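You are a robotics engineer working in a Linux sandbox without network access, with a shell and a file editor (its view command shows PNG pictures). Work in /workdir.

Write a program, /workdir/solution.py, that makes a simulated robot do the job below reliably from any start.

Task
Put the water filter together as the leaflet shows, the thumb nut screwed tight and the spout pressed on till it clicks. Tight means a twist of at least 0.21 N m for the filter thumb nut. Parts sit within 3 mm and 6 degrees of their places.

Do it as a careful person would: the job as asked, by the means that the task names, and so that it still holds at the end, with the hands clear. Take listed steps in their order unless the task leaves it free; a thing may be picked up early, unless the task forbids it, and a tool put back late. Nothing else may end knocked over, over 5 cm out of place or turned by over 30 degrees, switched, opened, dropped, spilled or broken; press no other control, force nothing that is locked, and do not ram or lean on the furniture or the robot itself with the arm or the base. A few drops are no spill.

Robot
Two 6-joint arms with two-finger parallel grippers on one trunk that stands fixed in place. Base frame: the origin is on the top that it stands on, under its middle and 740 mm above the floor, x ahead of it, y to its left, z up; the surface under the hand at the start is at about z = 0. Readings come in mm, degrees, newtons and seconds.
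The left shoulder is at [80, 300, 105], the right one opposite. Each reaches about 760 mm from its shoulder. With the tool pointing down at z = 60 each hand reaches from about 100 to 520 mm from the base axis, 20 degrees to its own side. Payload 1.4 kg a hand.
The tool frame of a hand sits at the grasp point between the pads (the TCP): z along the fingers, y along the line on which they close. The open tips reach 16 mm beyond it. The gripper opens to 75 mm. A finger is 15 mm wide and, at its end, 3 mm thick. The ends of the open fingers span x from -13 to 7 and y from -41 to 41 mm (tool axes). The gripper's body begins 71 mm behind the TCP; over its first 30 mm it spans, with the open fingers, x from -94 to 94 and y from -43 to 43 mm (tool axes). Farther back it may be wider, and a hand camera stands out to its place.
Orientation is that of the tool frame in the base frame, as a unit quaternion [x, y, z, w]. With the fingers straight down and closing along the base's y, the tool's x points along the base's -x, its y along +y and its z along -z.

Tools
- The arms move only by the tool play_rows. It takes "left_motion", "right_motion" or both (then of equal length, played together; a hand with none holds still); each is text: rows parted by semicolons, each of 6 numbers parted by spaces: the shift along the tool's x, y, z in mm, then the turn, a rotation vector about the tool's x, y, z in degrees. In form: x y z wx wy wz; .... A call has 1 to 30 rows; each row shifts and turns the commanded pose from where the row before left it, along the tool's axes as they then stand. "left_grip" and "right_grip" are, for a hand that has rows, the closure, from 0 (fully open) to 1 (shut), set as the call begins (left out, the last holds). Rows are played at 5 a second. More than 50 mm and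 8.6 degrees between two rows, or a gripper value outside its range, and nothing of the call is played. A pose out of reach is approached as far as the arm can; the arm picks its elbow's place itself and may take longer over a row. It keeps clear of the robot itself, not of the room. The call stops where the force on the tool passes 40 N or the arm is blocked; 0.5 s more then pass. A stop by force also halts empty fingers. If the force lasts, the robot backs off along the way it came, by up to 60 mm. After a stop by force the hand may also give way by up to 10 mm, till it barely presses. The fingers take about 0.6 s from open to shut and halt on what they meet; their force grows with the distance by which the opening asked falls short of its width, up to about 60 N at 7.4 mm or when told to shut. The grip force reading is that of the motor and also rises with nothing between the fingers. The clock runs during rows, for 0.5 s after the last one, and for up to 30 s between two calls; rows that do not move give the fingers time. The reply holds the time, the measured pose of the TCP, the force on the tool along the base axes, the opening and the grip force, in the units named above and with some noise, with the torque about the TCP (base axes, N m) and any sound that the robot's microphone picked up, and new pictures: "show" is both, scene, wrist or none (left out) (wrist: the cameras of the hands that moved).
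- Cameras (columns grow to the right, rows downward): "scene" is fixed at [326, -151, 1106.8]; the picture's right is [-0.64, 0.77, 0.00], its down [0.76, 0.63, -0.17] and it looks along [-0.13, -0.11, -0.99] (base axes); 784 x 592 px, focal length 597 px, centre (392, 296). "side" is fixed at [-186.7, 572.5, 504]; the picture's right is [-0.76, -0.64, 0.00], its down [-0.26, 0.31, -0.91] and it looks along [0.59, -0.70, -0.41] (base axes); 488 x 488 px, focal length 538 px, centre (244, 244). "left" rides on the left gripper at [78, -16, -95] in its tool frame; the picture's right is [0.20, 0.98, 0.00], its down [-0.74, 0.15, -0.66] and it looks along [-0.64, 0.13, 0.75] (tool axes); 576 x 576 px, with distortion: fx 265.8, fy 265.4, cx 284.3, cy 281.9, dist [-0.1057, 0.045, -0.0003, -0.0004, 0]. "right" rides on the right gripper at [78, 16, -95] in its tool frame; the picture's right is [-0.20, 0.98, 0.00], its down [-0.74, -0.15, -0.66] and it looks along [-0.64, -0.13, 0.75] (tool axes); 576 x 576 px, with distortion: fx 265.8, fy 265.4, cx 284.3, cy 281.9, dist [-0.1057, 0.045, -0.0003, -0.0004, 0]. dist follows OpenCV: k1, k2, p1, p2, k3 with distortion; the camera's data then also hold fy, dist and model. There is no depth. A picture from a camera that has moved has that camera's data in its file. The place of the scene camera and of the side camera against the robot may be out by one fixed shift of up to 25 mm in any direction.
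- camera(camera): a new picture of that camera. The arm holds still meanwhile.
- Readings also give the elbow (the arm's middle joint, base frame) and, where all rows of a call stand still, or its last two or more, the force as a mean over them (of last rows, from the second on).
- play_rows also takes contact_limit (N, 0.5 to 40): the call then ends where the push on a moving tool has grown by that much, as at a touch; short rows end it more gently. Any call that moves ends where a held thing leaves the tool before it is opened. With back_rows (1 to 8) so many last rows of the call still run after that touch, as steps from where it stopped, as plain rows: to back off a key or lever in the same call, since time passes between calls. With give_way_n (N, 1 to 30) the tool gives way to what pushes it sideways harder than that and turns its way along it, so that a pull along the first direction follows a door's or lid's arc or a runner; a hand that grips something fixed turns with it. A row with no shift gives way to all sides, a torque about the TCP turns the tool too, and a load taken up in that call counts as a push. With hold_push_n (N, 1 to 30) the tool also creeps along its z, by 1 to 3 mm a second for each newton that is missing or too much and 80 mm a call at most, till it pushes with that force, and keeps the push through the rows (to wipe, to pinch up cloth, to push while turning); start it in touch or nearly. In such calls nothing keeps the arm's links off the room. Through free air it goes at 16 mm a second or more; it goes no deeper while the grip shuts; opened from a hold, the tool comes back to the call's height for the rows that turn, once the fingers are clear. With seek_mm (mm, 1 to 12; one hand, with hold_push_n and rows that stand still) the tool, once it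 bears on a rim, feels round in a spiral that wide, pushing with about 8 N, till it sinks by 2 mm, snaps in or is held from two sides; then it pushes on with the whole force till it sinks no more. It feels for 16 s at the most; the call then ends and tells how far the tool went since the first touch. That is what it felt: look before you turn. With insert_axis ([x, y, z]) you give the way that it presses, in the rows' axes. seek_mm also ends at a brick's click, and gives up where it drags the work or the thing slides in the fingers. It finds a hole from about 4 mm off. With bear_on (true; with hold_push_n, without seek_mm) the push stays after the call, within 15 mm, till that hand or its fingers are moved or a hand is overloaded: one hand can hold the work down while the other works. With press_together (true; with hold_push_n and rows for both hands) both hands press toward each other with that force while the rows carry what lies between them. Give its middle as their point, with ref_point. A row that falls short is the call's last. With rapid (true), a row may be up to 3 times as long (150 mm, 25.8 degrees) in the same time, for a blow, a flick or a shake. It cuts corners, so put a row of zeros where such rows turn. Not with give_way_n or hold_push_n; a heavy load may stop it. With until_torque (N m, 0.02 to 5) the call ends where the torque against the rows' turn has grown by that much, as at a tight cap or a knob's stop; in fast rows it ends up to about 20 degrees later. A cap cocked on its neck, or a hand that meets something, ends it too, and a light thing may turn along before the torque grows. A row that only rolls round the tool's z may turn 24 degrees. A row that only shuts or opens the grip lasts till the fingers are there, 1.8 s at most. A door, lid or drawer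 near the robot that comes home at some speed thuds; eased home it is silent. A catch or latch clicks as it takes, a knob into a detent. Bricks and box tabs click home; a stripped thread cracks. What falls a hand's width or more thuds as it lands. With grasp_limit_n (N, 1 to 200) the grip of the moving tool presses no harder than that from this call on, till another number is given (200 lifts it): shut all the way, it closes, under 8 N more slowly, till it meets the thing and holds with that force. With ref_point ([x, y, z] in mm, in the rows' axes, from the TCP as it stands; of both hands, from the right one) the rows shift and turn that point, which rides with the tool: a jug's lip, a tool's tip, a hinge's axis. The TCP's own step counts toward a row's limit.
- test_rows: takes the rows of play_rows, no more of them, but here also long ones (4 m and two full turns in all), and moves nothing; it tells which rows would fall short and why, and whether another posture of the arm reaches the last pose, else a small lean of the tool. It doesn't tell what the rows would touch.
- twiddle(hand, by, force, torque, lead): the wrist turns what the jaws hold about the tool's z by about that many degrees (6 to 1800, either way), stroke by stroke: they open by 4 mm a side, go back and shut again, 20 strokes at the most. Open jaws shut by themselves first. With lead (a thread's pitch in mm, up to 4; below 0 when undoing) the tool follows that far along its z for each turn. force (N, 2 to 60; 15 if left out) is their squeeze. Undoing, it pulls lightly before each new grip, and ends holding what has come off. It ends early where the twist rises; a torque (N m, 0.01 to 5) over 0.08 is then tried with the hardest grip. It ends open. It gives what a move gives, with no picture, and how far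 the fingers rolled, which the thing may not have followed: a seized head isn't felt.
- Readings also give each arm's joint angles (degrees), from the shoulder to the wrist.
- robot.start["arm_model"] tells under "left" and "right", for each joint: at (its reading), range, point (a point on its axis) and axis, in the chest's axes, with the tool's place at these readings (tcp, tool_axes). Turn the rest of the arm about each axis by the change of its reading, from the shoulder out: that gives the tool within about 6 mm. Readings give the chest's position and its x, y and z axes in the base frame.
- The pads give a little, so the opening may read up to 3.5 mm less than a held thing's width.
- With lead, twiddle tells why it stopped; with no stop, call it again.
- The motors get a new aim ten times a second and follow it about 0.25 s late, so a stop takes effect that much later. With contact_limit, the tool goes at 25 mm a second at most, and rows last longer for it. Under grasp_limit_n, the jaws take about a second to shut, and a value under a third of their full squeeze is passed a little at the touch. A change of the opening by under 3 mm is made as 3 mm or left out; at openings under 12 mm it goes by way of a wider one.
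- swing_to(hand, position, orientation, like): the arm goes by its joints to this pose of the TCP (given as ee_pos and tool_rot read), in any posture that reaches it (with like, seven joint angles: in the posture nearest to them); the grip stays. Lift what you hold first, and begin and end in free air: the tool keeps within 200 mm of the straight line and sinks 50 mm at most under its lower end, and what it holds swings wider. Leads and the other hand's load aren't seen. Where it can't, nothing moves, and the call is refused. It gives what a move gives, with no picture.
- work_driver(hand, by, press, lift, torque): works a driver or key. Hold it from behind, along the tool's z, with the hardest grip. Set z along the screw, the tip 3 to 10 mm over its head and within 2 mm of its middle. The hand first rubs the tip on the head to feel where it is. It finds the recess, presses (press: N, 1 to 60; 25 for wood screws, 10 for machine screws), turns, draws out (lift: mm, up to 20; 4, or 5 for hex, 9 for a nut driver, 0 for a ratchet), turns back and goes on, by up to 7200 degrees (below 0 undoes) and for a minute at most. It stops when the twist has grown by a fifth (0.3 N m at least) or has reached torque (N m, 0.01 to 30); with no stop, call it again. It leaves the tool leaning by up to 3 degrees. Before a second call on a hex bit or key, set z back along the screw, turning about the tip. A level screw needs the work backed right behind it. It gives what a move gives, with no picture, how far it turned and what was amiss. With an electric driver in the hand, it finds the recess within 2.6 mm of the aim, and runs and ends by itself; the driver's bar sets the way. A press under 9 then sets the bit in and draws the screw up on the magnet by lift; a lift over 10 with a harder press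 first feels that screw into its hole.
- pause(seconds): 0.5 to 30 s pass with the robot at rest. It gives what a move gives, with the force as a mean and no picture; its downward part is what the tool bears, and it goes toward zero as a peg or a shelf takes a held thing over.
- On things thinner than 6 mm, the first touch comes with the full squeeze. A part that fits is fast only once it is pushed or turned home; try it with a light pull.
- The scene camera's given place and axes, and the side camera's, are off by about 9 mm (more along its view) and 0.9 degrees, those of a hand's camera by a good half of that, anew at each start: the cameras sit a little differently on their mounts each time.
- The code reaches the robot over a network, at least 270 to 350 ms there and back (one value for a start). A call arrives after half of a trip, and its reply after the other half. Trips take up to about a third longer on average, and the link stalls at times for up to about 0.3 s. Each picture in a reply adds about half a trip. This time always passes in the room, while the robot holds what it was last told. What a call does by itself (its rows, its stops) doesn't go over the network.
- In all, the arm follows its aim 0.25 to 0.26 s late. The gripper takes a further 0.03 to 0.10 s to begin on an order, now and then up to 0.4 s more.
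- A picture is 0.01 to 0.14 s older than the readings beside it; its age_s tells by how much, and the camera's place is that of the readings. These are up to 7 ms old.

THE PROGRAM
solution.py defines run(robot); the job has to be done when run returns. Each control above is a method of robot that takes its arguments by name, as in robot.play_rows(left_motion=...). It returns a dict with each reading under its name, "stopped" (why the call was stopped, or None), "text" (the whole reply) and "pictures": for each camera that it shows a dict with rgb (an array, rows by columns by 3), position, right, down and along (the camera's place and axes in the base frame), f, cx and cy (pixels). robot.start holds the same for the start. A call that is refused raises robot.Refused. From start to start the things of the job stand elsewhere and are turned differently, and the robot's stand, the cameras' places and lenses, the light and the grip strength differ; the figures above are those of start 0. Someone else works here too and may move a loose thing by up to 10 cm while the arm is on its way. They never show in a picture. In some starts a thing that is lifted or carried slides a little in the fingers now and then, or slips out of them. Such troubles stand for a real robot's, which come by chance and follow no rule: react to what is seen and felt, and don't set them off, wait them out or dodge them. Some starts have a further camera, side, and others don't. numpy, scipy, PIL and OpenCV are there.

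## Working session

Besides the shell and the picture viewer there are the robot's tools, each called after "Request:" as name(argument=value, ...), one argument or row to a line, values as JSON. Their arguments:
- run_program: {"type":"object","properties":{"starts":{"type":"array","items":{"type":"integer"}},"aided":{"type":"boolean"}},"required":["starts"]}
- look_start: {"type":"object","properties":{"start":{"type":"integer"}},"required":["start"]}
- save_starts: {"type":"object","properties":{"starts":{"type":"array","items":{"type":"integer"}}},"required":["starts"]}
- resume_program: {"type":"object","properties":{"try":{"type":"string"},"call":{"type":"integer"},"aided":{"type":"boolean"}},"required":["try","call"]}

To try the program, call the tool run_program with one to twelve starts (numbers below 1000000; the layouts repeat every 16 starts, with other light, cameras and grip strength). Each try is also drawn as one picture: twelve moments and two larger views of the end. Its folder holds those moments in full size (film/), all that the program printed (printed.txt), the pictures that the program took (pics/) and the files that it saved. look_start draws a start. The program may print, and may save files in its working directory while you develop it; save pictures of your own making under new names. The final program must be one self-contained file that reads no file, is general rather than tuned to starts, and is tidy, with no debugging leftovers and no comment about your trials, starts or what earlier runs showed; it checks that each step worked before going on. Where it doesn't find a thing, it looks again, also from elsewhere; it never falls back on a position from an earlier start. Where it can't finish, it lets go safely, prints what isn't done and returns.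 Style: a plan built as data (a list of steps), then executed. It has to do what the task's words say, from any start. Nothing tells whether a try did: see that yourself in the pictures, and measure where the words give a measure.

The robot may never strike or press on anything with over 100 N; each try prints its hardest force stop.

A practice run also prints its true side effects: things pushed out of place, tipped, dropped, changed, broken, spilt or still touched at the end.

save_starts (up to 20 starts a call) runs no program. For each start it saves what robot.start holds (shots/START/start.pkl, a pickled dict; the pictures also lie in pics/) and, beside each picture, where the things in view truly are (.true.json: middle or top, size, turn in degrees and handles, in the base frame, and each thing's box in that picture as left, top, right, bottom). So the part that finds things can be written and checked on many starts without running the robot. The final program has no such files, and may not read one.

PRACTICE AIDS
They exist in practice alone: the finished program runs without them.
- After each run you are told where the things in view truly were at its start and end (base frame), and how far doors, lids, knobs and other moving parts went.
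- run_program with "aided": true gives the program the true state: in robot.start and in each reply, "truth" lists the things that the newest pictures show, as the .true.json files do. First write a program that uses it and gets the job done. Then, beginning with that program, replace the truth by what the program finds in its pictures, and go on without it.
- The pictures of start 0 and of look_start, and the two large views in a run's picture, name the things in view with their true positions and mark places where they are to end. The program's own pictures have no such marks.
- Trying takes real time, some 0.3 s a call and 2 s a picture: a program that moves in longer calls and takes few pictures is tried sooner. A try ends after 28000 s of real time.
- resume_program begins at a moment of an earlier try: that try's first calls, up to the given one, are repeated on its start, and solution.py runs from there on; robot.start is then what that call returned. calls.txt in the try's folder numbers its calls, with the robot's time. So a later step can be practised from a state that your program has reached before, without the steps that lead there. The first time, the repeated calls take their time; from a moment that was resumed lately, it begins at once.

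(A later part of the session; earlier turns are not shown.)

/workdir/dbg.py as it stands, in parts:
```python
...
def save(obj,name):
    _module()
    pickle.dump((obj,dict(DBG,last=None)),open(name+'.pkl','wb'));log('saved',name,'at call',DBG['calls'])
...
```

```bash
cd /workdir && wc -l src/*.py && cat src/h_job.py
```

```text
   151 src/a_geom.py
    63 src/b_belief.py
   120 src/c_view.py
   210 src/d_shapes.py
   234 src/e_sight.py
   233 src/f_arm.py
   334 src/g_cell.py
   699 src/h_job.py
    48 src/i_plan.py
  2092 total
# ---------------------------------------------------------------- holds

class Grip:
    """How a kind of part is held: `holds` are poses of the tool in the part's axes, best first."""

    def __init__(self, width, spare, force, holds):
        self.width, self.open, self.force, self.holds = width, min(width + spare, OPEN), force, holds


def pinch(axes, point, depth=11.0):
    """The tool's pose with a point between the pads, `depth` beyond the TCP."""
    return Pose(axes, np.asarray(point, float) - axes @ [(depth - 15.0) / 2.0, 0.0, depth])


def round_grip(width, force, z, leans, depth=11.0):
    return Grip(width, 16.0, force, [pinch(attitude(0.0, lean), [0.0, 0.0, z], depth) for lean in leans])


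def ring_holds(leans, depth=13.0):
    return [pinch(turn(EY, -lean) @ attitude(yaw, 0.0), [-26.0, 0.0, 2.0], depth) for lean in leans for yaw in (90.0, -90.0)]


def spout_holds(leans, yaws=(0.0, 180.0), z=94.0):
    return [pinch(attitude(yaw, lean), [0.0, 0.0, z]) for lean in leans for yaw in yaws]


def grip_for(thing):
    return (FALLEN_GRIPS if thing.fallen else GRIPS)[thing.kind]


GRIPS = {
    "ring": Grip(4.0, 9.0, 15.0, ring_holds((25.0, 33.0, 42.0))),
    "disc": round_grip(44.0, 36.0, 4.2, (16.0, 24.0, 32.0, 40.0), 13.5),
    "sleeve": round_grip(55.5, 15.0, 85.0, (34.0, 42.0, 26.0, 50.0)),
    "lid": round_grip(59.0, 40.0, 11.0, (14.0, 22.0, 30.0, 38.0)),
    "nut": round_grip(31.0, 40.0, 12.0, (12.0, 20.0, 28.0, 36.0)),
    "spout": Grip(7.4, 20.0, 45.0, spout_holds((18.0, 26.0, 34.0, 42.0))),
    **{name + " cartridge": round_grip(44.0, 30.0, 20.0, (16.0, 24.0, 32.0, 40.0)) for name in ("carbon", "resin", "mineral")},
}
SIDE_LEANS = (56.0, -48.0, 68.0, -62.0, 85.0, -80.0, 105.0, -105.0)
FALLEN_GRIPS = {
    **{kind: round_grip(grip.width, grip.force, 0.6 * SHAPES[kind].height, SIDE_LEANS) if SHAPES[kind].postures else grip
       for kind, grip in GRIPS.items()},
    "ring": Grip(4.0, 9.0, 15.0, ring_holds((25.0, 33.0)) + ring_holds((18.0, 6.0), 14.5)),
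    "spout": Grip(7.4, 16.0, 45.0, spout_holds(SIDE_LEANS, (90.0, -90.0), 54.0)),
}
WIDE = ("ring", "sleeve")
ROD_TOP, ROD_SHOULDER = 164.0, 134.0
NIPPLE_TOP, SPOUT_SEAT = 39.0, 26.0
NUT_START, NUT_SEAT = 159.3, 152.0
SLACKS = {"sleeve": 4.0, "lid": 4.0, "nut": 3.4, "spout": 4.0}
TWIST = 0.31
PROBES = ((0.0, 0.0), (0.0, 0.0), (1.6, 0.0), (1.6, 180.0), (1.6, 90.0), (1.6, -90.0), (3.2, 0.0), (3.2, 180.0))


# ---------------------------------------------------------------- the job

class Job:
    """The steps of the work. Each checks its result and raises Trouble where that is wanting."""

    def __init__(self, cell):
        self.cell = cell
        self.base = next(thing for thing in cell.unseen + cell.things if thing.kind == "base")
        self.arm, self.source, self.taken, self.setbacks = cell.arms[0], None, None, 0
        self.fitted, self.idle_twists, self.shunned = [], [], []

    def part(self, kind):
        """The next part of a kind, searched for if need be."""
        loose = [thing for thing in self.cell.all(kind) if thing not in self.fitted]
        loose.sort(key=lambda thing: thing.standing() * (1e4 * (thing.parent is None) + 1e4 * thing.doubted
                                                         + np.linalg.norm(thing.pose.origin - self.base.pose.origin)))
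        thing = (loose + [thing for thing in self.cell.unseen if thing.kind == kind])[0]
        self.cell.hunt(thing)
        self.cell.hunt(self.base)
        return thing

    # -- choosing

    def spins(self, arm, hold, poses):
        """(cost, poses) for a round part turned about its axis; at best the hand leans outward, or comes from above."""
        toward = poses[0].axes[:, 2] if poses[0].toppled() else poses[0].origin - arm.stand
        yaw = bearing(toward) - bearing(hold.axes[:, 2])
        return [(abs(aside) / 30.0, [pose * Pose(righted(pose.axes).T @ turn(EZ, yaw + aside)) for pose in poses])
                for aside in sorted(np.arange(-120.0, 121.0, 10.0), key=abs)]

    def sources(self, thing, pose, arm, hold):
        return [(0.0, [pose])] if thing.shape.turned else self.spins(arm, hold, [pose])

    def targets(self, thing, arm, hold):
        if thing.kind == "spout":
            return [(abs(off) / 60.0, [self.base.pose * Pose(turn(EZ, off), [NIPPLE, 0.0, z]) for z in (NIPPLE_TOP + 20.0, SPOUT_SEAT)])
                    for off in sorted(np.arange(-170.0, 181.0, 10.0), key=abs)]
        return self.spins(arm, hold, [self.base.pose * Pose(None, z * EZ) for z in (ROD_TOP + 20.0, ROD_TOP - 8.0)])

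    def stance(self, thing, arm, hold, options):
        """The merit of the best of some (cost, poses of a part) for a hold, and its first pose."""
        cell, grip, best = self.cell, grip_for(thing), (-np.inf, None)
        for cost, poses in options:
            if best[0] > 8.0 - cost:
                break
            merit = min(8.0, *(cell.ease(arm, pose * hold) for pose in poses))
            if merit > -3.0:
                merit = min(merit, 4.0 + 8.0 * min(cell.clearance(arm, pose * hold, gap, [thing])
                                                   for pose in poses for gap in (grip.open, grip.width)))
            if any(np.linalg.norm((poses[0] * hold).minus(pose)) < 20.0 for pose in self.shunned):
                merit = min(merit, 1.0)
            best = max(best, (merit - cost * (merit > 0.0) * min(merit, 8.0) / 8.0, poses[0]), key=lambda pair: pair[0])
        return best

    def choose(self, thing, start, end=None):
        """The best (merit, arm, tool's pose in the part's axes) to take a part from a pose to another, or to its pin."""
        choices = []
        for arm, (rank, hold) in product(self.cell.arms, enumerate(grip_for(thing).holds)):
            merit, pose = self.stance(thing, arm, hold, self.sources(thing, start, arm, hold))
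            if merit > -3.0:
                options = self.sources(thing, end, arm, hold) if end else self.targets(thing, arm, hold)
                merit = min(merit, self.stance(thing, arm, hold, options)[0])
            choices.append((merit * (1.0 - (merit > 0.0) * min(rank, 8) / 16.0), arm, start.inverse() * pose * hold))
        note("choose", thing.kind, np.array([c[0] for c in choices]))
        return max(choices, key=lambda choice: choice[0])

    def spots(self, thing):
        """Free poses on and between the trays in which a part could be set down as it lies, nearest first."""
        cell, middle = self.cell, thing.middle()
        sides = sorted(tray.pose.origin[1] for tray in cell.all("tray"))
        places = cell.places(thing, np.mgrid[220.0:341.0:40.0, sides[0]:sides[1] + 1.0:40.0, :1.0].reshape(3, -1).T)
        balls = thing_balls(thing)
        foot = Pose(None, at_height(middle, np.min(balls[:, 2] - balls[:, 3]) - 1.0))
        for place, yaw in product(sorted(places, key=lambda place: np.linalg.norm(place - middle)),
                                  (0.0, 60.0, -60.0, 120.0, -120.0, 180.0) if thing.pose.toppled() else (0.0,)):
            move = Pose(turn(EZ, yaw), place) * foot.inverse()
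            if all(np.min(room_to(other, move(balls[:, :3])) - balls[:, 3]) > 25.0 * (other.kind not in ("tray", "ribs"))
                   for other in cell.things if other is not thing):
                yield move * thing.pose

    # -- picking

    def balk(self, pose, why):
        """Give up a grasp; the next attempt prefers another pose of the tool."""
        self.shunned.append(pose)
        raise Mishap(why)

    def approach(self, thing, arm, grasp):
        """Bring the open fingers round a part by sight."""
        cell, self.arm = self.cell, arm
        top = np.max(thing.pose(thing.shape.pieces[:, :3])[:, 2])
        clear = top - (thing.pose * grasp)([0.0, 0.0, 16.0])[2]
        for lift, move in ((clear + 45.0, cell.travel), (clear + 8.0, Arm.glide)):
            goal = thing.pose * grasp
            move(arm, cell.raised(arm, goal, goal.origin[2] + lift), grip=grip_for(thing).open)
            cell.look(arm)
            if not thing.found and not thing.parent and not thing.doubted:
                cell.look(arm)
            shifted, turned = np.linalg.norm((thing.pose * grasp).minus(goal).reshape(2, 3), axis=1)
            if thing.doubted or self.base.doubted and thing.parent or shifted > 12.0 or turned > 15.0:
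                self.balk(goal, "the %s does not show where it was" % thing.kind)
        goal = thing.pose * grasp
        arm.settle(goal, TIPS, 1.7, 0.8 if thing.pose.toppled() else 6.0)
        note("at", arm.pose.minus(goal))
        if np.linalg.norm(arm.pose(TIPS) - goal(TIPS)) > 8.0:
            self.balk(goal, "something keeps the fingers from the %s" % thing.kind)

    def seize(self, thing, grasp):
        """Shut the fingers; they centre the part and square it up between them."""
        arm, grip = self.arm, grip_for(thing)
        arm.grip(0.0, rows=8, grasp_limit_n=grip.force)
        note("gap", arm.gap)
        if not max(grip.width - 5.0, 0.8) < arm.gap < grip.width + 3.5:
            if not thing.parent:
                self.lose(thing)
            self.balk(arm.pose, "the fingers did not get the %s" % thing.kind)
        self.source, self.taken, self.setbacks = thing.pose, arm.pose, 0
        pinched = thing.pose(grasp(TIPS))
        centred = pinched - arm.pose.inverse()(pinched)[1] * arm.pose.axes[:, 1]
        yaw = arm.pose.minus(thing.pose * grasp)[5] * (thing.shape.turned or thing.pose.toppled())
        thing.put(Pose(turn(EZ, yaw), centred) * Pose(None, -pinched) * thing.pose, np.zeros(6), arm)
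        thing.loosen([0.7, 0.4, 0.6, 1.0, 1.0, 1.0] if thing.kind in FAINT else [1.0, 0.6, 0.8, 2.0, 3.0, 2.0], TIPS)
        arm.held = thing

    def take(self, thing, arm, grasp):
        self.approach(thing, arm, grasp)
        self.seize(thing, grasp)
        arm.heard = arm.other.heard = ""
        if not self.threaded(thing):
            self.cell.rise(arm, arm.pose.origin[2] + 45.0)
        self.watch()
        note("in hand", thing.local.minus(grasp.inverse()), np.degrees(thing.pose.axes[:2, 2]))

    def pick(self, thing):
        """Take a part so that it can be fitted; where no hand can do that, first lay it elsewhere."""
        for last in (False, False, True):
            if (thing.kind == "spout" or thing.fallen) and not thing.parent:
                for swing in (55.0, -55.0):
                    self.cell.inspect(thing.middle(), swing)
                self.cell.hunt(thing)
            merit, arm, grasp = self.choose(thing, thing.pose)
            if last or merit > (0.0 if thing.fallen else -3.0) or thing.parent or not self.relay(thing):
                break
            self.cell.hunt(thing)
        if merit < -3.0:
            raise Trouble("no hand can get at the %s" % thing.kind)
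        self.take(thing, arm, grasp)

    def relay(self, thing):
        """Move a part to where a hand can take it to its pin; tell whether there was such a place."""
        for spot in self.spots(thing):
            merit, arm, grasp = self.choose(thing, thing.pose, spot)
            if merit > 0.0 and self.choose(thing, spot)[0] > 2.5:
                self.take(thing, arm, grasp)
                hold = thing.local.inverse()
                self.set_down(self.stance(thing, arm, hold, self.sources(thing, spot, arm, hold))[1] * hold)
                return True
        return False

    def holding(self):
        return self.arm.held and self.arm.gap > max(grip_for(self.arm.held).width - 9.0, 0.8)

    def askew(self):
        """Whether the held part has swung far round between the pads."""
        thing = self.arm.held
        swung = self.source.inverse() * self.taken * thing.local
        return swung.axes[2, 2] < np.cos(np.radians(45.0 if thing.kind == "spout" else 15.0))

    def watch(self):
        """Look, allowing for the held part to have moved in the fingers; tell whether it shows."""
        arm, thing = self.arm, self.arm.held
        thing.loosen(np.array([0.5, 0.2, 0.5, 0.4, 1.5, 0.4]) * (0.4 if thing.kind in FAINT else 1.0), TIPS)
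        held, view = thing.local, self.cell.look(arm)
        if not self.holding():
            raise Mishap("the %s has slipped out" % thing.kind)
        if not thing.found or thing.match < 0.7:
            self.seek_in_hand(view, held)
        if self.askew():
            raise Mishap("the %s has turned in the fingers" % thing.kind)
        return thing.found

    def slid_pose(self, view, held, angles, rates):
        """The likeliest pose of a part that has moved between the pads from where it was `held`.

        `rates` are the costs of a millimetre down, of one across, and of any swing at all.
        """
        arm, thing, offers = self.arm, self.arm.held, []
        down = unit(arm.pose.axes[2] * [-1.0, 0.0, -1.0])
        slides = np.mgrid[-12:max(13.0, 0.22 * thing.shape.height):1.5, -12:13:1.5].reshape(2, -1).T
        for angle in angles:
            swung = Pose(turn(EY, angle), TIPS) * Pose(None, -TIPS) * held
            axes, origins = arm.pose.axes @ swung.axes, arm.pose(swung.origin + slides @ [down, np.cross(down, EY)])
            costs = np.linalg.norm(slides * rates[:2], axis=1) + rates[2] * (angle != 0.0) + 0.001 * abs(angle)
            scores = likeness([view], thing.shape, axes, origins, 0.4, 108 if thing.kind in FAINT else 72) - costs
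            offers.append((scores.max(), Pose(axes, origins[np.argmax(scores)])))
        return max(offers, key=lambda offer: offer[0])[1]

    def seek_in_hand(self, view, held):
        """Search for the held part where it may have moved to in the fingers; keep that place if it fits much better."""
        arm, thing, belief = self.arm, self.arm.held, self.cell.belief
        before, cover, found, match = thing.local, belief.cover.copy(), thing.found, thing.match
        angles = np.arange(-15.0, 16.0, 5.0) if found else np.arange(-75.0, 76.0, 5.0)
        rates, swing = ((0.002, 0.015, 0.045), 1.0) if thing.kind in FAINT else ((0.004, 0.004, 0.0), 3.0)
        thing.put(self.slid_pose(view, held, angles, rates), [1.5, 0.6, 1.5, 1.2, swing, 1.2], arm)
        absorb(belief, view, [thing], self.cell.things)
        note("slid?", thing.found, "%.2f -> %.2f" % (match, thing.match), thing.local.minus(before))
        needed = max(0.72, match + 0.25) if thing.kind in FAINT else max(0.62, match + 0.1)
        if thing.match < needed + 0.002 * np.linalg.norm(thing.local.minus(before)[3:]):
            thing.local, belief.cover, thing.found, thing.match = before, cover, found, match

    # -- placing

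    def axis(self, thing):
        """Where on the base a part goes, and the height of the pin that it goes onto."""
        return (NIPPLE, NIPPLE_TOP) if thing.kind == "spout" else (0.0, ROD_TOP)

    def offset(self, thing):
        """A part's place, measured from the foot of its pin in the base's axes."""
< truncated lines 284-423 >
...return_sleeve(self):
        """Stand the sleeve down again: once it has moved in the fingers it shows too faintly to be led by sight."""
        arm = self.arm
        self.lift_off()
        pose = self.slid_pose(self.cell.look(arm), arm.held.local, np.arange(-45.0, 46.0, 3.0), (0.001, 0.001, 0.0))
        arm.held.put(pose, np.ones(6), arm)
        note("sleeve is", (self.source.inverse() * self.taken * arm.held.local).minus(Pose()))
        self.put_back()

    def set_down(self, goal):
        cell, arm = self.cell, self.arm
        cell.travel(arm, cell.raised(arm, goal, goal.origin[2] + 45.0))
        arm.glide(goal, 8.0, free=0.0)
        self.lose(self.let_go())
        cell.rise(arm)

    def lift_off(self):
        """Raise the held part clear of its pin, if it is near that."""
        thing = self.arm.held
        if self.astride(thing) < 40.0:
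            bottom = thing.pose(thing.shape.pieces[:, :3])[:, 2].min()
            self.cell.rise(self.arm, self.arm.pose.origin[2] + self.axis(thing)[1] + 20.0 - bottom)

    def sleeved(self, swing):
        """Look whether the sleeve is on: it mirrors the white base, so the black cartridge looks pale behind it."""
        self.cell.hunt(self.base)
        view = self.cell.inspect(self.base.pose(70.0 * EZ), swing, self.arm)
        if not view or not self.base.found:
            return False
        front = bearing(view.eye.origin - self.base.pose.origin)
        side = np.array([22.0 * heading(front + a) + z * EZ for a in range(-40, 41, 10) for z in (-6.0, 0.0, 6.0, 11.0)])
        black, white = (view.brightness(self.cell.all(name + " cartridge")[0].middle() + side) for name in ("carbon", "mineral"))
        note("veil %.2f" % (black / white), view.eye.origin - self.base.pose.origin)
        return black > 0.64 * white

    def seated(self, thing, seat):
        """Look whether a part lies at its height on its pin, and not caught above it."""
        cell, arm, (x, top) = self.cell, self.arm, self.axis(thing)
        self.expect(thing, seat)
        cell.rise(arm, 210.0)
        views = [cell.look(arm)]
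        if thing.kind == "sleeve" and not any(map(self.sleeved, (0.0, 50.0, -50.0))):
            self.lose(thing)
            raise Mishap("the sleeve is not round the cartridges")
        for swing, hand in ((50.0, arm), (-50.0, arm), (0.0, arm.other)):
            if not thing.found:
                cell.hunt(self.base)
                views += filter(None, [cell.inspect(thing.middle(), swing, hand)])
        note("seat", thing.found, "%.2f" % thing.match, self.offset(thing))
        if not thing.found:
            play = 3.0 if thing.kind in WIDE else 0.7
            places = self.base.pose(np.mgrid[-2:3, -2:3, seat:top + 2.0].reshape(3, -1).T * [play, play, 1.0] + x * EX)
            scores = likeness(views, thing.shape, thing.pose.axes, places, 0.0, 90)
            note("scan", scores.max(), self.base.pose.inverse()(places[np.argmax(scores)]))
            if scores.max() < 0.3:
                self.lose(thing)
                raise Mishap("the %s is not on its pin" % thing.kind)
            thing.put(Pose(thing.pose.axes, places[np.argmax(scores)]), [1.0, 1.0, 1.0, 2.0, 2.0, 2.0 * thing.shape.turned], self.base)
        return abs(self.offset(thing)[2] - seat) < 3.0 and self.astride(thing) < 3.5

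    # -- the steps

    def survey(self):
        cell = self.cell
        for arm in cell.arms:
            cell.rise(arm)
            cell.park(arm)
        cell.overview()
        for thing in [thing for thing in cell.things + cell.unseen if thing.kind in ON_TABLE]:
            cell.hunt(thing)
        for tray in cell.all("tray"):
            matches = [tray.match for swing in (0.0, 60.0, -60.0) if cell.inspect(tray.pose.origin, swing)]
            if not tray.confirmed or max(matches, default=0.0) < 0.72:
                tray.doubt()
                raise Mishap("a tray does not show from close by")
        for thing in list(cell.unseen):
            cell.hunt(thing)
        cell.inspect(self.base.pose([20.0, 0.0, 40.0]))

    def thread(self, kind, seat):
        """Put a part onto its pin and see it down to its seat."""
        thing = self.arm.held or self.part(kind)
        if thing.parent is not self.base or not self.seated(thing, seat):
            if not self.arm.held:
                self.pick(thing)
            slack = SLACKS.get(kind, 6.0)
            if not self.threaded(thing):
                self.carry()
                self.enter(max(self.axis(thing)[1] - 9.0, seat - 2.0), slack)
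            end = seat + 3.0 if kind in ("nut", "spout") else self.lowest(seat + 1.0)
            for z in (ROD_SHOULDER - 10.0, end) if end < ROD_SHOULDER - 14.0 else (end,):
                self.slide(z, slack)
            if not self.seated(self.let_go(), seat):
                raise Mishap("the %s does not sit in its place" % kind)
        self.fitted.append(thing)

    def on_nut(self, arm, lean, angle):
        nut = self.cell.all("nut")[0]
        return pinch(attitude(bearing(self.base.pose.origin - arm.stand) + angle, lean), self.base.pose([0.0, 0.0, nut.local.origin[2] + 12.0]))

    def sweep(self):
        """The arm, its lean, and the angles between which it can turn the nut."""
        self.cell.hunt(self.base)
        choices = []
        for arm, lean in product(self.cell.arms, (12.0, 17.0, 23.0, 30.0, 38.0, 46.0)):
            ends = [next((a for a in sense * np.arange(0.0, 100.0, 4.0) if self.cell.ease(arm, self.on_nut(arm, lean, a + 4.0 * sense)) < 3.0),
                         sense * 100.0) for sense in (1.0, -1.0)]
            choices.append((ends[0] - ends[1] - 2.0 * lean, arm, lean, *ends))
        _, arm, lean, high, low = max(choices, key=lambda choice: choice[0])
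        if high - low < 40.0:
            raise Trouble("no hand can turn the nut")
        return arm, lean, high, low

    def wind_back(self, arm, lean, angle):
        """Take the open fingers round the nut to an angle, and centre them on it by sight."""
        nut, grip = self.cell.all("nut")[0], GRIPS["nut"]
        if arm is self.arm and np.linalg.norm(arm.pose(TIPS) - nut.pose([0.0, 0.0, 12.0])) < 9.0:
            now = wrap(bearing(-arm.pose.axes[:, 0]) - bearing(self.base.pose.origin - arm.stand))
            angles = np.r_[np.linspace(now, angle, int(abs(angle - now) / 17.0) + 2)[1:-1], angle - 5.0, angle - 1.5, angle]
            arm.follow([arm.aim(self.on_nut(arm, lean, a)) for a in angles], rapid=True, free=0.0)
        else:
            self.approach(nut, arm, nut.pose.inverse() * self.on_nut(arm, lean, angle))
        nut.loosen([0.1, 0.1, 0.5, 0.1, 0.1, 0.0])
        self.base.loosen(lying(0.8, 2.0))
        self.cell.look(arm)
        miss = np.linalg.norm(arm.pose(TIPS) - self.on_nut(arm, lean, angle)(TIPS))
        note("nut", nut.found, nut.local.origin, "miss %.1f" % miss, "base", self.base.pose.origin[:2], "%.1f" % bearing(self.base.pose.axes[:, 0]))
        if self.base.doubted or miss > (grip.open - grip.width) / 2.0:
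            raise Mishap("the nut is not between the fingers")
        if miss > 1.2:
            arm.glide(arm.trimmed(self.on_nut(arm, lean, angle), TIPS))

    def wind(self, arm, lean, angles, push, **options):
        """Turn the gripped nut through some angles, bearing down on it; gives the twist that is read."""
        whole = arm.follow([arm.bearing_down(arm.aim(self.on_nut(arm, lean, a)), push) for a in angles], rest=2, free=0.0, **options)
        note("wind", "%.0f" % angles[-1], "T %.2f" % arm.torque[2], "F", arm.force, "gap", arm.gap, "off", self.base.pose.inverse()(arm.pose(TIPS)))
        if arm.gap < GRIPS["nut"].width - 6.0:
            raise Mishap("the nut has left the fingers")
        return arm.torque[2] if whole else np.inf

    def idle(self):
        """The twist that is read while the nut runs free: the wrist's own friction."""
        return np.median(self.idle_twists or [0.1])

    def run_down(self):
        """Turn the nut with a light grip, stroke by stroke, till it is about to bear on the lid."""
        nut = self.cell.all("nut")[0]
        if nut.parent is not self.base:
            self.thread("nut", NUT_START)
        elif not nut.found and not self.seated(nut, nut.local.origin[2]):
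            raise Mishap("the nut is not where it was on the rod")
        arm, lean, high, low = self.sweep()
        note("sweep", arm.name, lean, high, low)
        angles = np.linspace(high, low, int((high - low) / 15.0) + 2)[1:]
        for _ in range(int(4000.0 / (high - low))):
            self.wind_back(arm, lean, high)
            left = nut.local.origin[2] - NUT_SEAT
            if left < 1.2:
                return
            twist = self.wind(arm, lean, angles, 1.5, wait=3, grip=0.0, grasp_limit_n=12.0, rapid=True, until_torque=0.25)
            arm.grip(GRIPS["nut"].open, rows=2)
            if left < 2.5 and twist > self.idle() + 0.1:
                return
            self.idle_twists.append(min(twist, 0.2))
        raise Trouble("the nut does not go down")

    def tighten(self):
        """Turn the nut on in small steps till the twist is well over what is asked; bearing down keeps the base still."""
        (arm, lean, high, low), push = self.sweep(), 12.0
        for _ in range(int(1000.0 / (high - low)) + 1):
            self.wind_back(arm, lean, high)
            arm.grip(0.0, grasp_limit_n=45.0)
            angle, twist, stiff = high, 0.0, 0.0
            while angle > low + 6.0 and twist < TWIST and stiff < 60.0:
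                step = min(24.0 if twist < 0.15 and angle < high else 12.0, angle - low)
                angle -= step
                twist = self.wind(arm, lean, angle + step * np.array([0.6, 0.2, 0.0]), push) - self.idle()
                stiff = stiff + step if twist >= 0.15 else 0.0
            self.wind(arm, lean, [angle + 1.0], 0.0)
            arm.grip(GRIPS["nut"].open)
            if twist >= TWIST or stiff >= 60.0 and twist >= TWIST - 0.04:
                print("The thumb nut is tight: %.2f N m." % twist)
                self.cell.rise(arm)
                return
            push = min(push + 5.0 * (stiff >= 60.0), 22.0)
        raise Trouble("the nut does not get tight")

    def aim_spout(self):
        """Turn the spout on its nipple till a look shows it pointing about outward; end holding it there."""
        cell, spout = self.cell, self.cell.all("spout")[0]
        holds, turns = spout_holds((12.0, 6.0, 18.0, 26.0)), ((1.0, 0.0), (0.6, 4.0), (0.3, 5.0))
        for _ in range(7):
            cell.hunt(self.base)
            yaw, choices = bearing(spout.local.axes[:, 0]), []
            for arm, (rank, hold), (share, cost) in product(cell.arms, enumerate(holds), turns):
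                poses = [self.base.pose * Pose(turn(EZ, yaw * (1.0 - k)), spout.local.origin) for k in (0.0, share / 2.0, share)]
                merit = self.stance(spout, arm, hold, [(0.0, poses)])[0]
                if merit > -3.0:
                    choices.append((min(merit, 5.0) - 0.3 * rank * (merit > 0.0) - cost, arm, hold, share))
            if not choices:
                break
            merit, arm, hold, share = max(choices, key=lambda choice: choice[0])
            note("spout yaw %.1f" % yaw, arm.name, share, merit, bearing(hold.axes[:, 2]), np.degrees(np.arccos(-hold.axes[2, 2])))
            self.approach(spout, arm, hold)
            self.seize(spout, hold)
            self.watch()
            for _ in range(2):
                self.turn_spout(yaw * (1.0 - share))
            if share == 1.0 and abs(yaw) < 12.0:
                return
            if not self.seated(self.let_go(), SPOUT_SEAT + 1.0):
                raise Mishap("the spout has come off its nipple")
        raise Trouble("the spout cannot be turned outward")

    def turn_spout(self, yaw):
        arm, spout = self.arm, self.arm.held
        pose = self.base.pose.inverse() * spout.pose
        now = bearing(pose.axes[:, 0])
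        if abs(now - yaw) > 1.2:
            yaws = np.r_[np.linspace(now, yaw, int(abs(now - yaw) / 5.0) + 2)[1:], yaw]
            arm.follow([arm.aim(self.over(pose.origin[2], axes=self.base.pose.axes @ turn(EZ, a))) for a in yaws], free=0.0)
            self.base.loosen(lying(0.5, 0.7))
            self.watch()
        note("turned", self.offset(spout), "%.1f" % bearing((self.base.pose.inverse() * spout.pose).axes[:, 0]), np.degrees(spout.pose.axes[:2, 2]), arm.force)

    def clicked(self):
        return any("snap" in arm.heard for arm in self.cell.arms)

    def press_spout(self):
        """Press the spout down harder and harder till it clicks, and see that it points outward."""
        spout = self.cell.all("spout")[0]
        if self.arm.held:
            self.expect(self.let_go(), SPOUT_SEAT + 1.0)
        if spout.parent is not self.base:
            self.thread("spout", SPOUT_SEAT + 1.0)
        if not self.clicked():
            self.aim_spout()
            arm = self.arm
            rest = arm.q + arm.bias
            for force in np.arange(8.0, 45.0, 5.0):
                if not self.clicked() and arm.force[2] < 33.0:
                    arm.send(arm.spaced([arm.bearing_down(rest, force)]) + [arm.bearing_down(rest, force)] * 3)
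                    note("press", force, arm.force, arm.torque, self.offset(spout), arm.heard)
            arm.send(arm.spaced([rest]) + [rest])
            self.let_go()
        if not self.seated(spout, SPOUT_SEAT) or not self.clicked():
            raise Mishap("the spout has not clicked home")
        note("spout", spout.found, self.offset(spout), bearing(spout.local.axes[:, 0]))
        if abs(bearing(spout.local.axes[:, 0])) > 6.0:
            raise Trouble("the spout does not point outward")

    def withdraw(self):
        for arm in self.cell.arms:
            self.cell.park(arm)

    # -- when things go wrong

    def regroup(self):
        """Get the hand into free air after a mishap; a part that is held badly or has failed often is set down."""
        arm, thing = self.arm, self.arm.held
        self.setbacks += 1
        if thing and not self.holding():
            arm.held = None
            if self.astride(thing) < 20.0:
                self.expect(thing, self.offset(thing)[2])
            else:
                self.lose(thing)
        if not arm.held:
            arm.grip(min(arm.gap + 16.0, OPEN))
            self.cell.rise(arm)
            arm.grip(OPEN, rows=2)
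        elif self.askew() or self.setbacks > 2 and not self.threaded(thing):
            self.put_back()
        elif not self.threaded(thing):
            self.lift_off()
            self.cell.rise(arm)

    def leave_off(self):
        """Let go safely and take the hands out of the way."""
        if self.holding() and not self.threaded(self.arm.held):
            self.put_back()
        self.arm.grip(min(self.arm.gap + 16.0, OPEN))
        self.arm.held = None
        self.cell.rise(self.arm)
        self.withdraw()
```

```bash
cd /workdir && sed -n 280,430p src/h_job.py
```

```text
        return (self.offset(thing)[2] < self.axis(thing)[1] - 2.0 and thing.pose.axes[2, 2] > np.cos(np.radians(14.0))
                and self.astride(thing) < (20.0 if thing.kind in WIDE else 6.0))

    def over(self, z, aside=0.0, axes=None):
        """The tool's pose with the held part upright on its pin's axis, its foot at a height."""
        thing = self.arm.held
        place = self.base.pose([self.axis(thing)[0], 0.0, z]) + aside
        return Pose(righted(thing.pose.axes) if axes is None else axes, place) * thing.local.inverse()

    def lower(self, z, aside=0.0, **options):
        """Take the held part along its pin's axis; tell how far above that height it has stayed.

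        A part that clicks home too soon, or hardly shows and bears on its pin too soon, has sunk in the fingers.
        """
        arm, thing, top = self.arm, self.arm.held, self.axis(self.arm.held)[1]
        arm.glide(arm.trimmed(self.over(z, aside), thing.local.origin), 8.0, **options)
        note_offset(self, arm, z)
        borne = self.offset(thing)[2] > max(z, top) + 3.5 and arm.force[2] > 4.5
        if thing.kind == "spout" and self.clicked():
            self.sunk_to(SPOUT_SEAT)
        elif borne and thing.match < 0.6 and thing.kind not in WIDE:
            self.sunk_to(top)
            raise Mishap("the %s has slid down in the fingers" % thing.kind)
        return self.offset(thing)[2] - z

    def sunk_to(self, z):
        thing = self.arm.held
        thing.put(Pose(None, (z - self.offset(thing)[2]) * EZ) * thing.pose, [1.0, 0.6, 1.0, 1.2, 1.5, 1.2], self.arm)

    def carry(self):
        """Bring the held part over its pin, following the base if it has moved; if the hand hides it, look from aside."""
        cell, arm, thing, checked = self.cell, self.arm, self.arm.held, False
        for _ in range(4):
            cell.hunt(self.base)
            hold = thing.local.inverse()
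            merit, pose = self.stance(thing, arm, hold, self.targets(thing, arm, hold))
            if merit < -3.0:
                self.put_back()
                raise Mishap("the %s cannot be fitted as it is held" % thing.kind)
            cell.travel(arm, pose * hold)
            self.watch()
            if (self.base.found or checked and not self.base.doubted) and self.astride(thing) < 12.0:
                return
            if not self.base.found and not self.base.doubted:
                checked = cell.inspect(self.base.pose([20.0, 0.0, 40.0]), 0.0, arm) and self.base.found
        raise Mishap("the base does not show under the %s" % thing.kind)

    def enter(self, z, slack):
        """Centre the held part over its pin, lower it to a height, and see that it has gone on.

        A spout that hardly shows first feels for the edge of its nipple, so as not to be pressed on unawares.
        """
        arm, thing, top = self.arm, self.arm.held, self.axis(self.arm.held)[1]
        if thing.kind == "spout" and thing.match < 0.6:
            for height in np.arange(15.0, -2.0, -4.0):
                self.lower(top + height, 5.0 * self.base.pose.axes[:, 0], free=0.0)
        self.lower(top + 8.0)
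        seen = self.watch()
        if self.base.doubted or self.astride(thing) > 8.0:
            raise Mishap("the %s is no longer over its place" % thing.kind)
        if self.astride(thing) > 0.7 or self.offset(thing)[2] > top + 9.0:
            arm.settle(self.over(top + 5.0), thing.local.origin, [0.9, 0.9, 4.0])
            note_offset(self, arm, "settled")
        down = self.slide(z, slack)
        if seen > self.watch() and thing.kind not in FAINT and not arm.dazzled():
            self.put_back()
            raise Mishap("the %s no longer shows in the fingers" % thing.kind)
        if down and self.threaded(thing):
            return
        if thing.kind == "nut" and thing.fallen:
            self.put_back()
            thing.pointing = -thing.pointing
            raise Mishap("the nut does not go on with this end first")
        self.lift_off()
        raise Mishap("the %s has missed its pin" % thing.kind)

    def slide(self, z, slack):
        """Lower the held part to within `slack` of a height, centring it where it catches; tell whether it got there."""
        thing = self.arm.held
        sight = bearing(thing.pose.origin - self.arm.camera.pose.origin)
        for k, (far, way) in enumerate(PROBES):
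            if k > 1 and thing.kind == "sleeve" and self.offset(thing)[2] > 60.0:
                self.return_sleeve()
                raise Mishap("the sleeve does not go over the cartridges")
            if k:
                self.lower(self.offset(thing)[2] + 6.0)
                self.watch()
            if z > self.offset(thing)[2] or self.lower(z, far * heading(sight + way), free=slack + 1.0) < slack:
                return True
        return False

    def lowest(self, seat):
        """The least height to which the hand can take the held part without meeting anything."""
        cell, arm, thing = self.cell, self.arm, self.arm.held
        for z in np.arange(seat, ROD_TOP - 9.0, 1.5):
            pose = self.over(z)
            if cell.ease(arm, pose) > 1.0 and cell.clearance(arm, pose, grip_for(thing).open, [thing]) > 2.0:
                return z
        return max(seat, ROD_TOP - 9.0)

    def let_go(self):
        arm, thing = self.arm, self.arm.held
        arm.grip(grip_for(thing).open)
        arm.held = None
        return thing

    def expect(self, thing, z):
        """Take a part just let go to rest on its pin at a height; draw the fingers out from under a spout's arch."""
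        play = 1.5 if thing.kind in WIDE else 0.5
        pose = Pose(righted(thing.pose.axes), self.base.pose([self.axis(thing)[0], 0.0, z]))
        tilt = 2.0 if thing.kind == "spout" else 0.7
        thing.put(pose, [play, play, 1.0, tilt, tilt, 2.0 * thing.shape.turned], self.base)
        hooked, thing.fallen = thing.fallen and thing.kind == "spout", False
        if hooked:
            self.arm.glide(self.arm.pose * Pose(None, -22.0 * EZ), 8.0)

    def lose(self, thing):
        """Take a part to have fallen somewhere near."""
        thing.pointing = at_height(thing.pose.axes[:, 2], 0.0)
        thing.put(Pose(righted(thing.pose.axes), at_height(thing.middle(), 0.0)), lying(15.0))
        thing.fallen, thing.home, thing.stray = True, thing.pose.origin, 250.0
        thing.doubt()
        self.fitted = [other for other in self.fitted if other is not thing]

    def put_back(self):
        """Set the held part down where it was taken from."""
        cell, arm, thing = self.cell, self.arm, self.arm.held
        self.lift_off()
        goal, middle = self.source * thing.local.inverse(), thing.shape.height / 2.0 * EZ
        if cell.ease(arm, goal) < 0.0 or self.askew() and thing.shape.height < 50.0:
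            goal = Pose(self.taken.axes, self.source(middle) - self.taken.axes @ thing.local(middle))
        self.set_down(goal)

    def return_sleeve(self):
        """Stand the sleeve down again: once it has moved in the fingers it shows too faintly to be led by sight."""
        arm = self.arm
        self.lift_off()
        pose = self.slid_pose(self.cell.look(arm), arm.held.local, np.arange(-45.0, 46.0, 3.0), (0.001, 0.001, 0.0))
        arm.held.put(pose, np.ones(6), arm)
        note("sleeve is", (self.source.inverse() * self.taken * arm.held.local).minus(Pose()))
        self.put_back()

    def set_down(self, goal):
        cell, arm = self.cell, self.arm
        cell.travel(arm, cell.raised(arm, goal, goal.origin[2] + 45.0))
        arm.glide(goal, 8.0, free=0.0)
        self.lose(self.let_go())
        cell.rise(arm)

    def lift_off(self):
        """Raise the held part clear of its pin, if it is near that."""
```

```bash
cd /workdir && python3 - <<'EOF'
from PIL import Image, ImageDraw
n=[266,268,270,274,276,279,282,285,287,291]
W=Image.new('RGB',(480*4,480*3))
for i,k in enumerate(n):
    im=Image.open(f'runs/054_start147/pics/{k}_left.png').convert('RGB').resize((480,480))
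    ImageDraw.Draw(im).text((5,5),str(k),fill=(255,0,0))
    W.paste(im,(480*(i%4),480*(i//4)))
for i,k in enumerate(['296_right','302_left']):
    im=Image.open(f'runs/054_start147/pics/{k}.png').convert('RGB').resize((480,480))
    ImageDraw.Draw(im).text((5,5),str(k),fill=(255,0,0))
    W.paste(im,(480*(2+i),960))
W.save('v/a.png')
EOF
sed -n '262,335p' runs/054_start147/calls.txt | tr '\n' ';'
```

```text
262 729.0 s play_rows;263 733.8 s play_rows;264 740.0 s play_rows;265 743.9 s play_rows;266 745.0 s play_rows;267 752.1 s play_rows;268 756.4 s play_rows;269 762.6 s play_rows;270 765.7 s play_rows;271 766.8 s play_rows;272 774.7 s play_rows;273 777.4 s play_rows;274 778.5 s play_rows;275 780.4 s play_rows;276 782.9 s play_rows;277 786.2 s play_rows;278 787.6 s play_rows;279 794.0 s play_rows;280 795.1 s play_rows;281 802.7 s play_rows;282 809.3 s play_rows;283 810.4 s play_rows;284 842.5 s play_rows;285 844.6 s play_rows;286 850.9 s play_rows;287 853.9 s play_rows;
```

View /workdir/v/a.png

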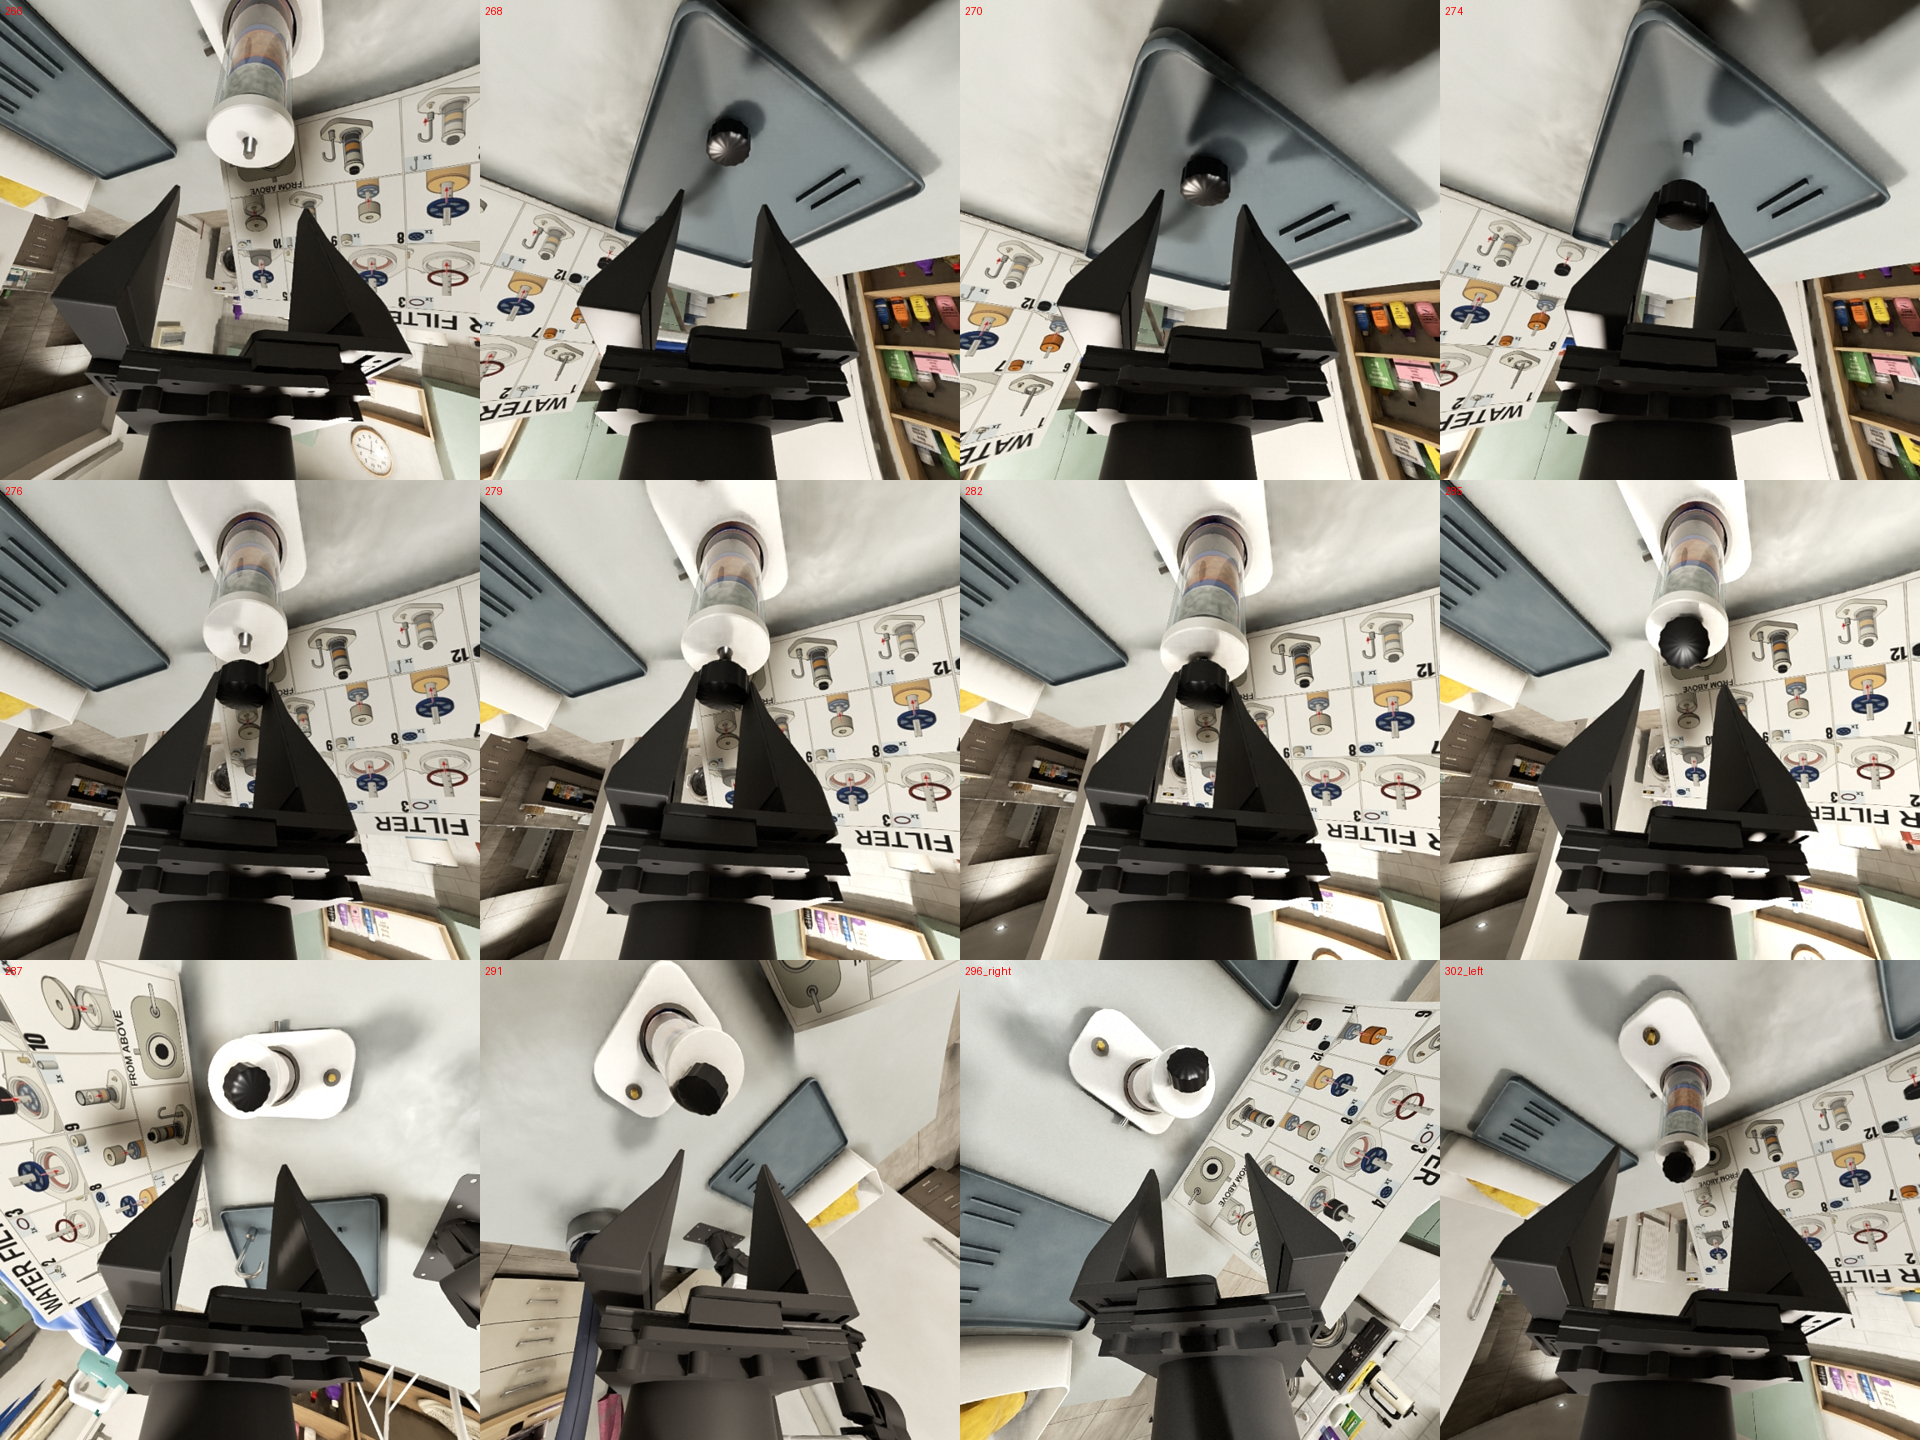

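```bash
cd /workdir && python3 - <<'EOF'
from PIL import Image, ImageDraw
import numpy as np
n=[270,274,276,279,282,285]
W=Image.new('RGB',(600*3,600*2))
for i,k in enumerate(n):
    im=Image.open(f'runs/054_start147/pics/{k}_left.png').convert('RGB').crop((215,145,365,295))
    a=np.asarray(im).astype(float)/255
    im=Image.fromarray((a**0.5*255).astype('uint8')).resize((600,600),Image.BICUBIC)
    ImageDraw.Draw(im).text((5,5),str(k),fill=(255,0,0))
    W.paste(im,(600*(i%3),600*(i//3)))
W.save('v/a.png')
EOF
cat xe.py; cat xf.py; cat mk.sh; sed -n 1,60p src/i_plan.py
```

```text
LOAD='033_start46/p12'
_take=Job.take;_seek=Job.seek_in_hand
def take(self,thing,arm,grasp):
    _take(self,thing,arm,grasp)
    if not DBG.get('emu'):
        DBG['emu']=1
        thing.put(Pose(None,[2.0,1.0,13.0])*thing.pose,[0.3,0.2,0.3,0.2,0.2,0.2],arm)
def seek(self,view,held):
    if self.setbacks: _seek(self,view,held)
Job.take=take;Job.seek_in_hand=seek
def run(robot):
    robot=Spy(robot)
    job=load(LOAD,robot)
    for k in range(13,16):
        log('== step',k,PLAN[k][0],'call',DBG['calls'])
        try: carry_out(job,*PLAN[k])
        except (Trouble,robot.Refused) as e:
            print('STOPPED',k,repr(e)); save(job,'fail')
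            with suppress(Trouble,robot.Refused): job.leave_off()
            return
    print('DONE')


LOAD,FROM,UPTO=None,0,16
def run(robot):
    robot=Spy(robot)
    job=load(LOAD,robot) if LOAD else Job(Cell(robot))
    t0=time.process_time()
    for k in range(FROM,UPTO):
        log('== step',k,PLAN[k][0],'call',DBG['calls'],'t %.0f'%(DBG.get('last') or {}).get('time',0),'cpu %.0f'%(time.process_time()-t0))
        try:
            carry_out(job,*PLAN[k])
        except (Trouble,robot.Refused) as e:
            print('STOPPED',k,repr(e)); save(job,'fail')
            with suppress(Trouble,robot.Refused): job.leave_off()
            return
        if k==0: report(job.cell)
        save(job,'p%d'%k)
    print('DONE t %.0f'%DBG['last']['time'])
#!/bin/bash
cd /workdir && cat src/*.py dbg.py $1 > solution.py && python3 -c "import ast;ast.parse(open('solution.py').read())"
# ---------------------------------------------------------------- the plan

PLAN = [
    ("find the parts", Job.survey, ()),
    ("fit the seal ring", Job.thread, ("ring", 22.0)),
    ("fit the first strainer disc", Job.thread, ("disc", 22.0)),
    ("fit the carbon cartridge", Job.thread, ("carbon cartridge", 29.0)),
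    ("fit the second strainer disc", Job.thread, ("disc", 59.0)),
    ("fit the resin cartridge", Job.thread, ("resin cartridge", 66.0)),
    ("fit the third strainer disc", Job.thread, ("disc", 96.0)),
    ("fit the mineral cartridge", Job.thread, ("mineral cartridge", 103.0)),
    ("fit the sleeve", Job.thread, ("sleeve", 26.0)),
    ("fit the lid", Job.thread, ("lid", 136.0)),
    ("set the thumb nut on the rod", Job.thread, ("nut", NUT_START)),
    ("run the thumb nut down", Job.run_down, ()),
    ("screw the thumb nut tight", Job.tighten, ()),
    ("set the spout on its nipple", Job.thread, ("spout", SPOUT_SEAT + 1.0)),
    ("press the spout on", Job.press_spout, ()),
    ("take the hands clear", Job.withdraw, ()),
]
ATTEMPTS = 10


def carry_out(job, label, action, arguments):
    """Do one step, starting it anew after a mishap."""
    for attempt in range(ATTEMPTS):
        try:
            if attempt:
                job.regroup()
            return action(job, *arguments)
        except Mishap as mishap:
            print("%s: %s" % (label, mishap))
    raise Trouble("it went wrong %d times" % ATTEMPTS)


def run(robot):
    job = Job(Cell(robot))
    for done, step in enumerate(PLAN):
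        try:
            carry_out(job, *step)
        except (Trouble, robot.Refused) as trouble:
            print("Stopped: %s. Not done: %s." % (trouble, "; ".join(label for label, _, _ in PLAN[done:])))
            with suppress(Trouble, robot.Refused):
                job.leave_off()
            return
    print("The water filter is assembled.")
```

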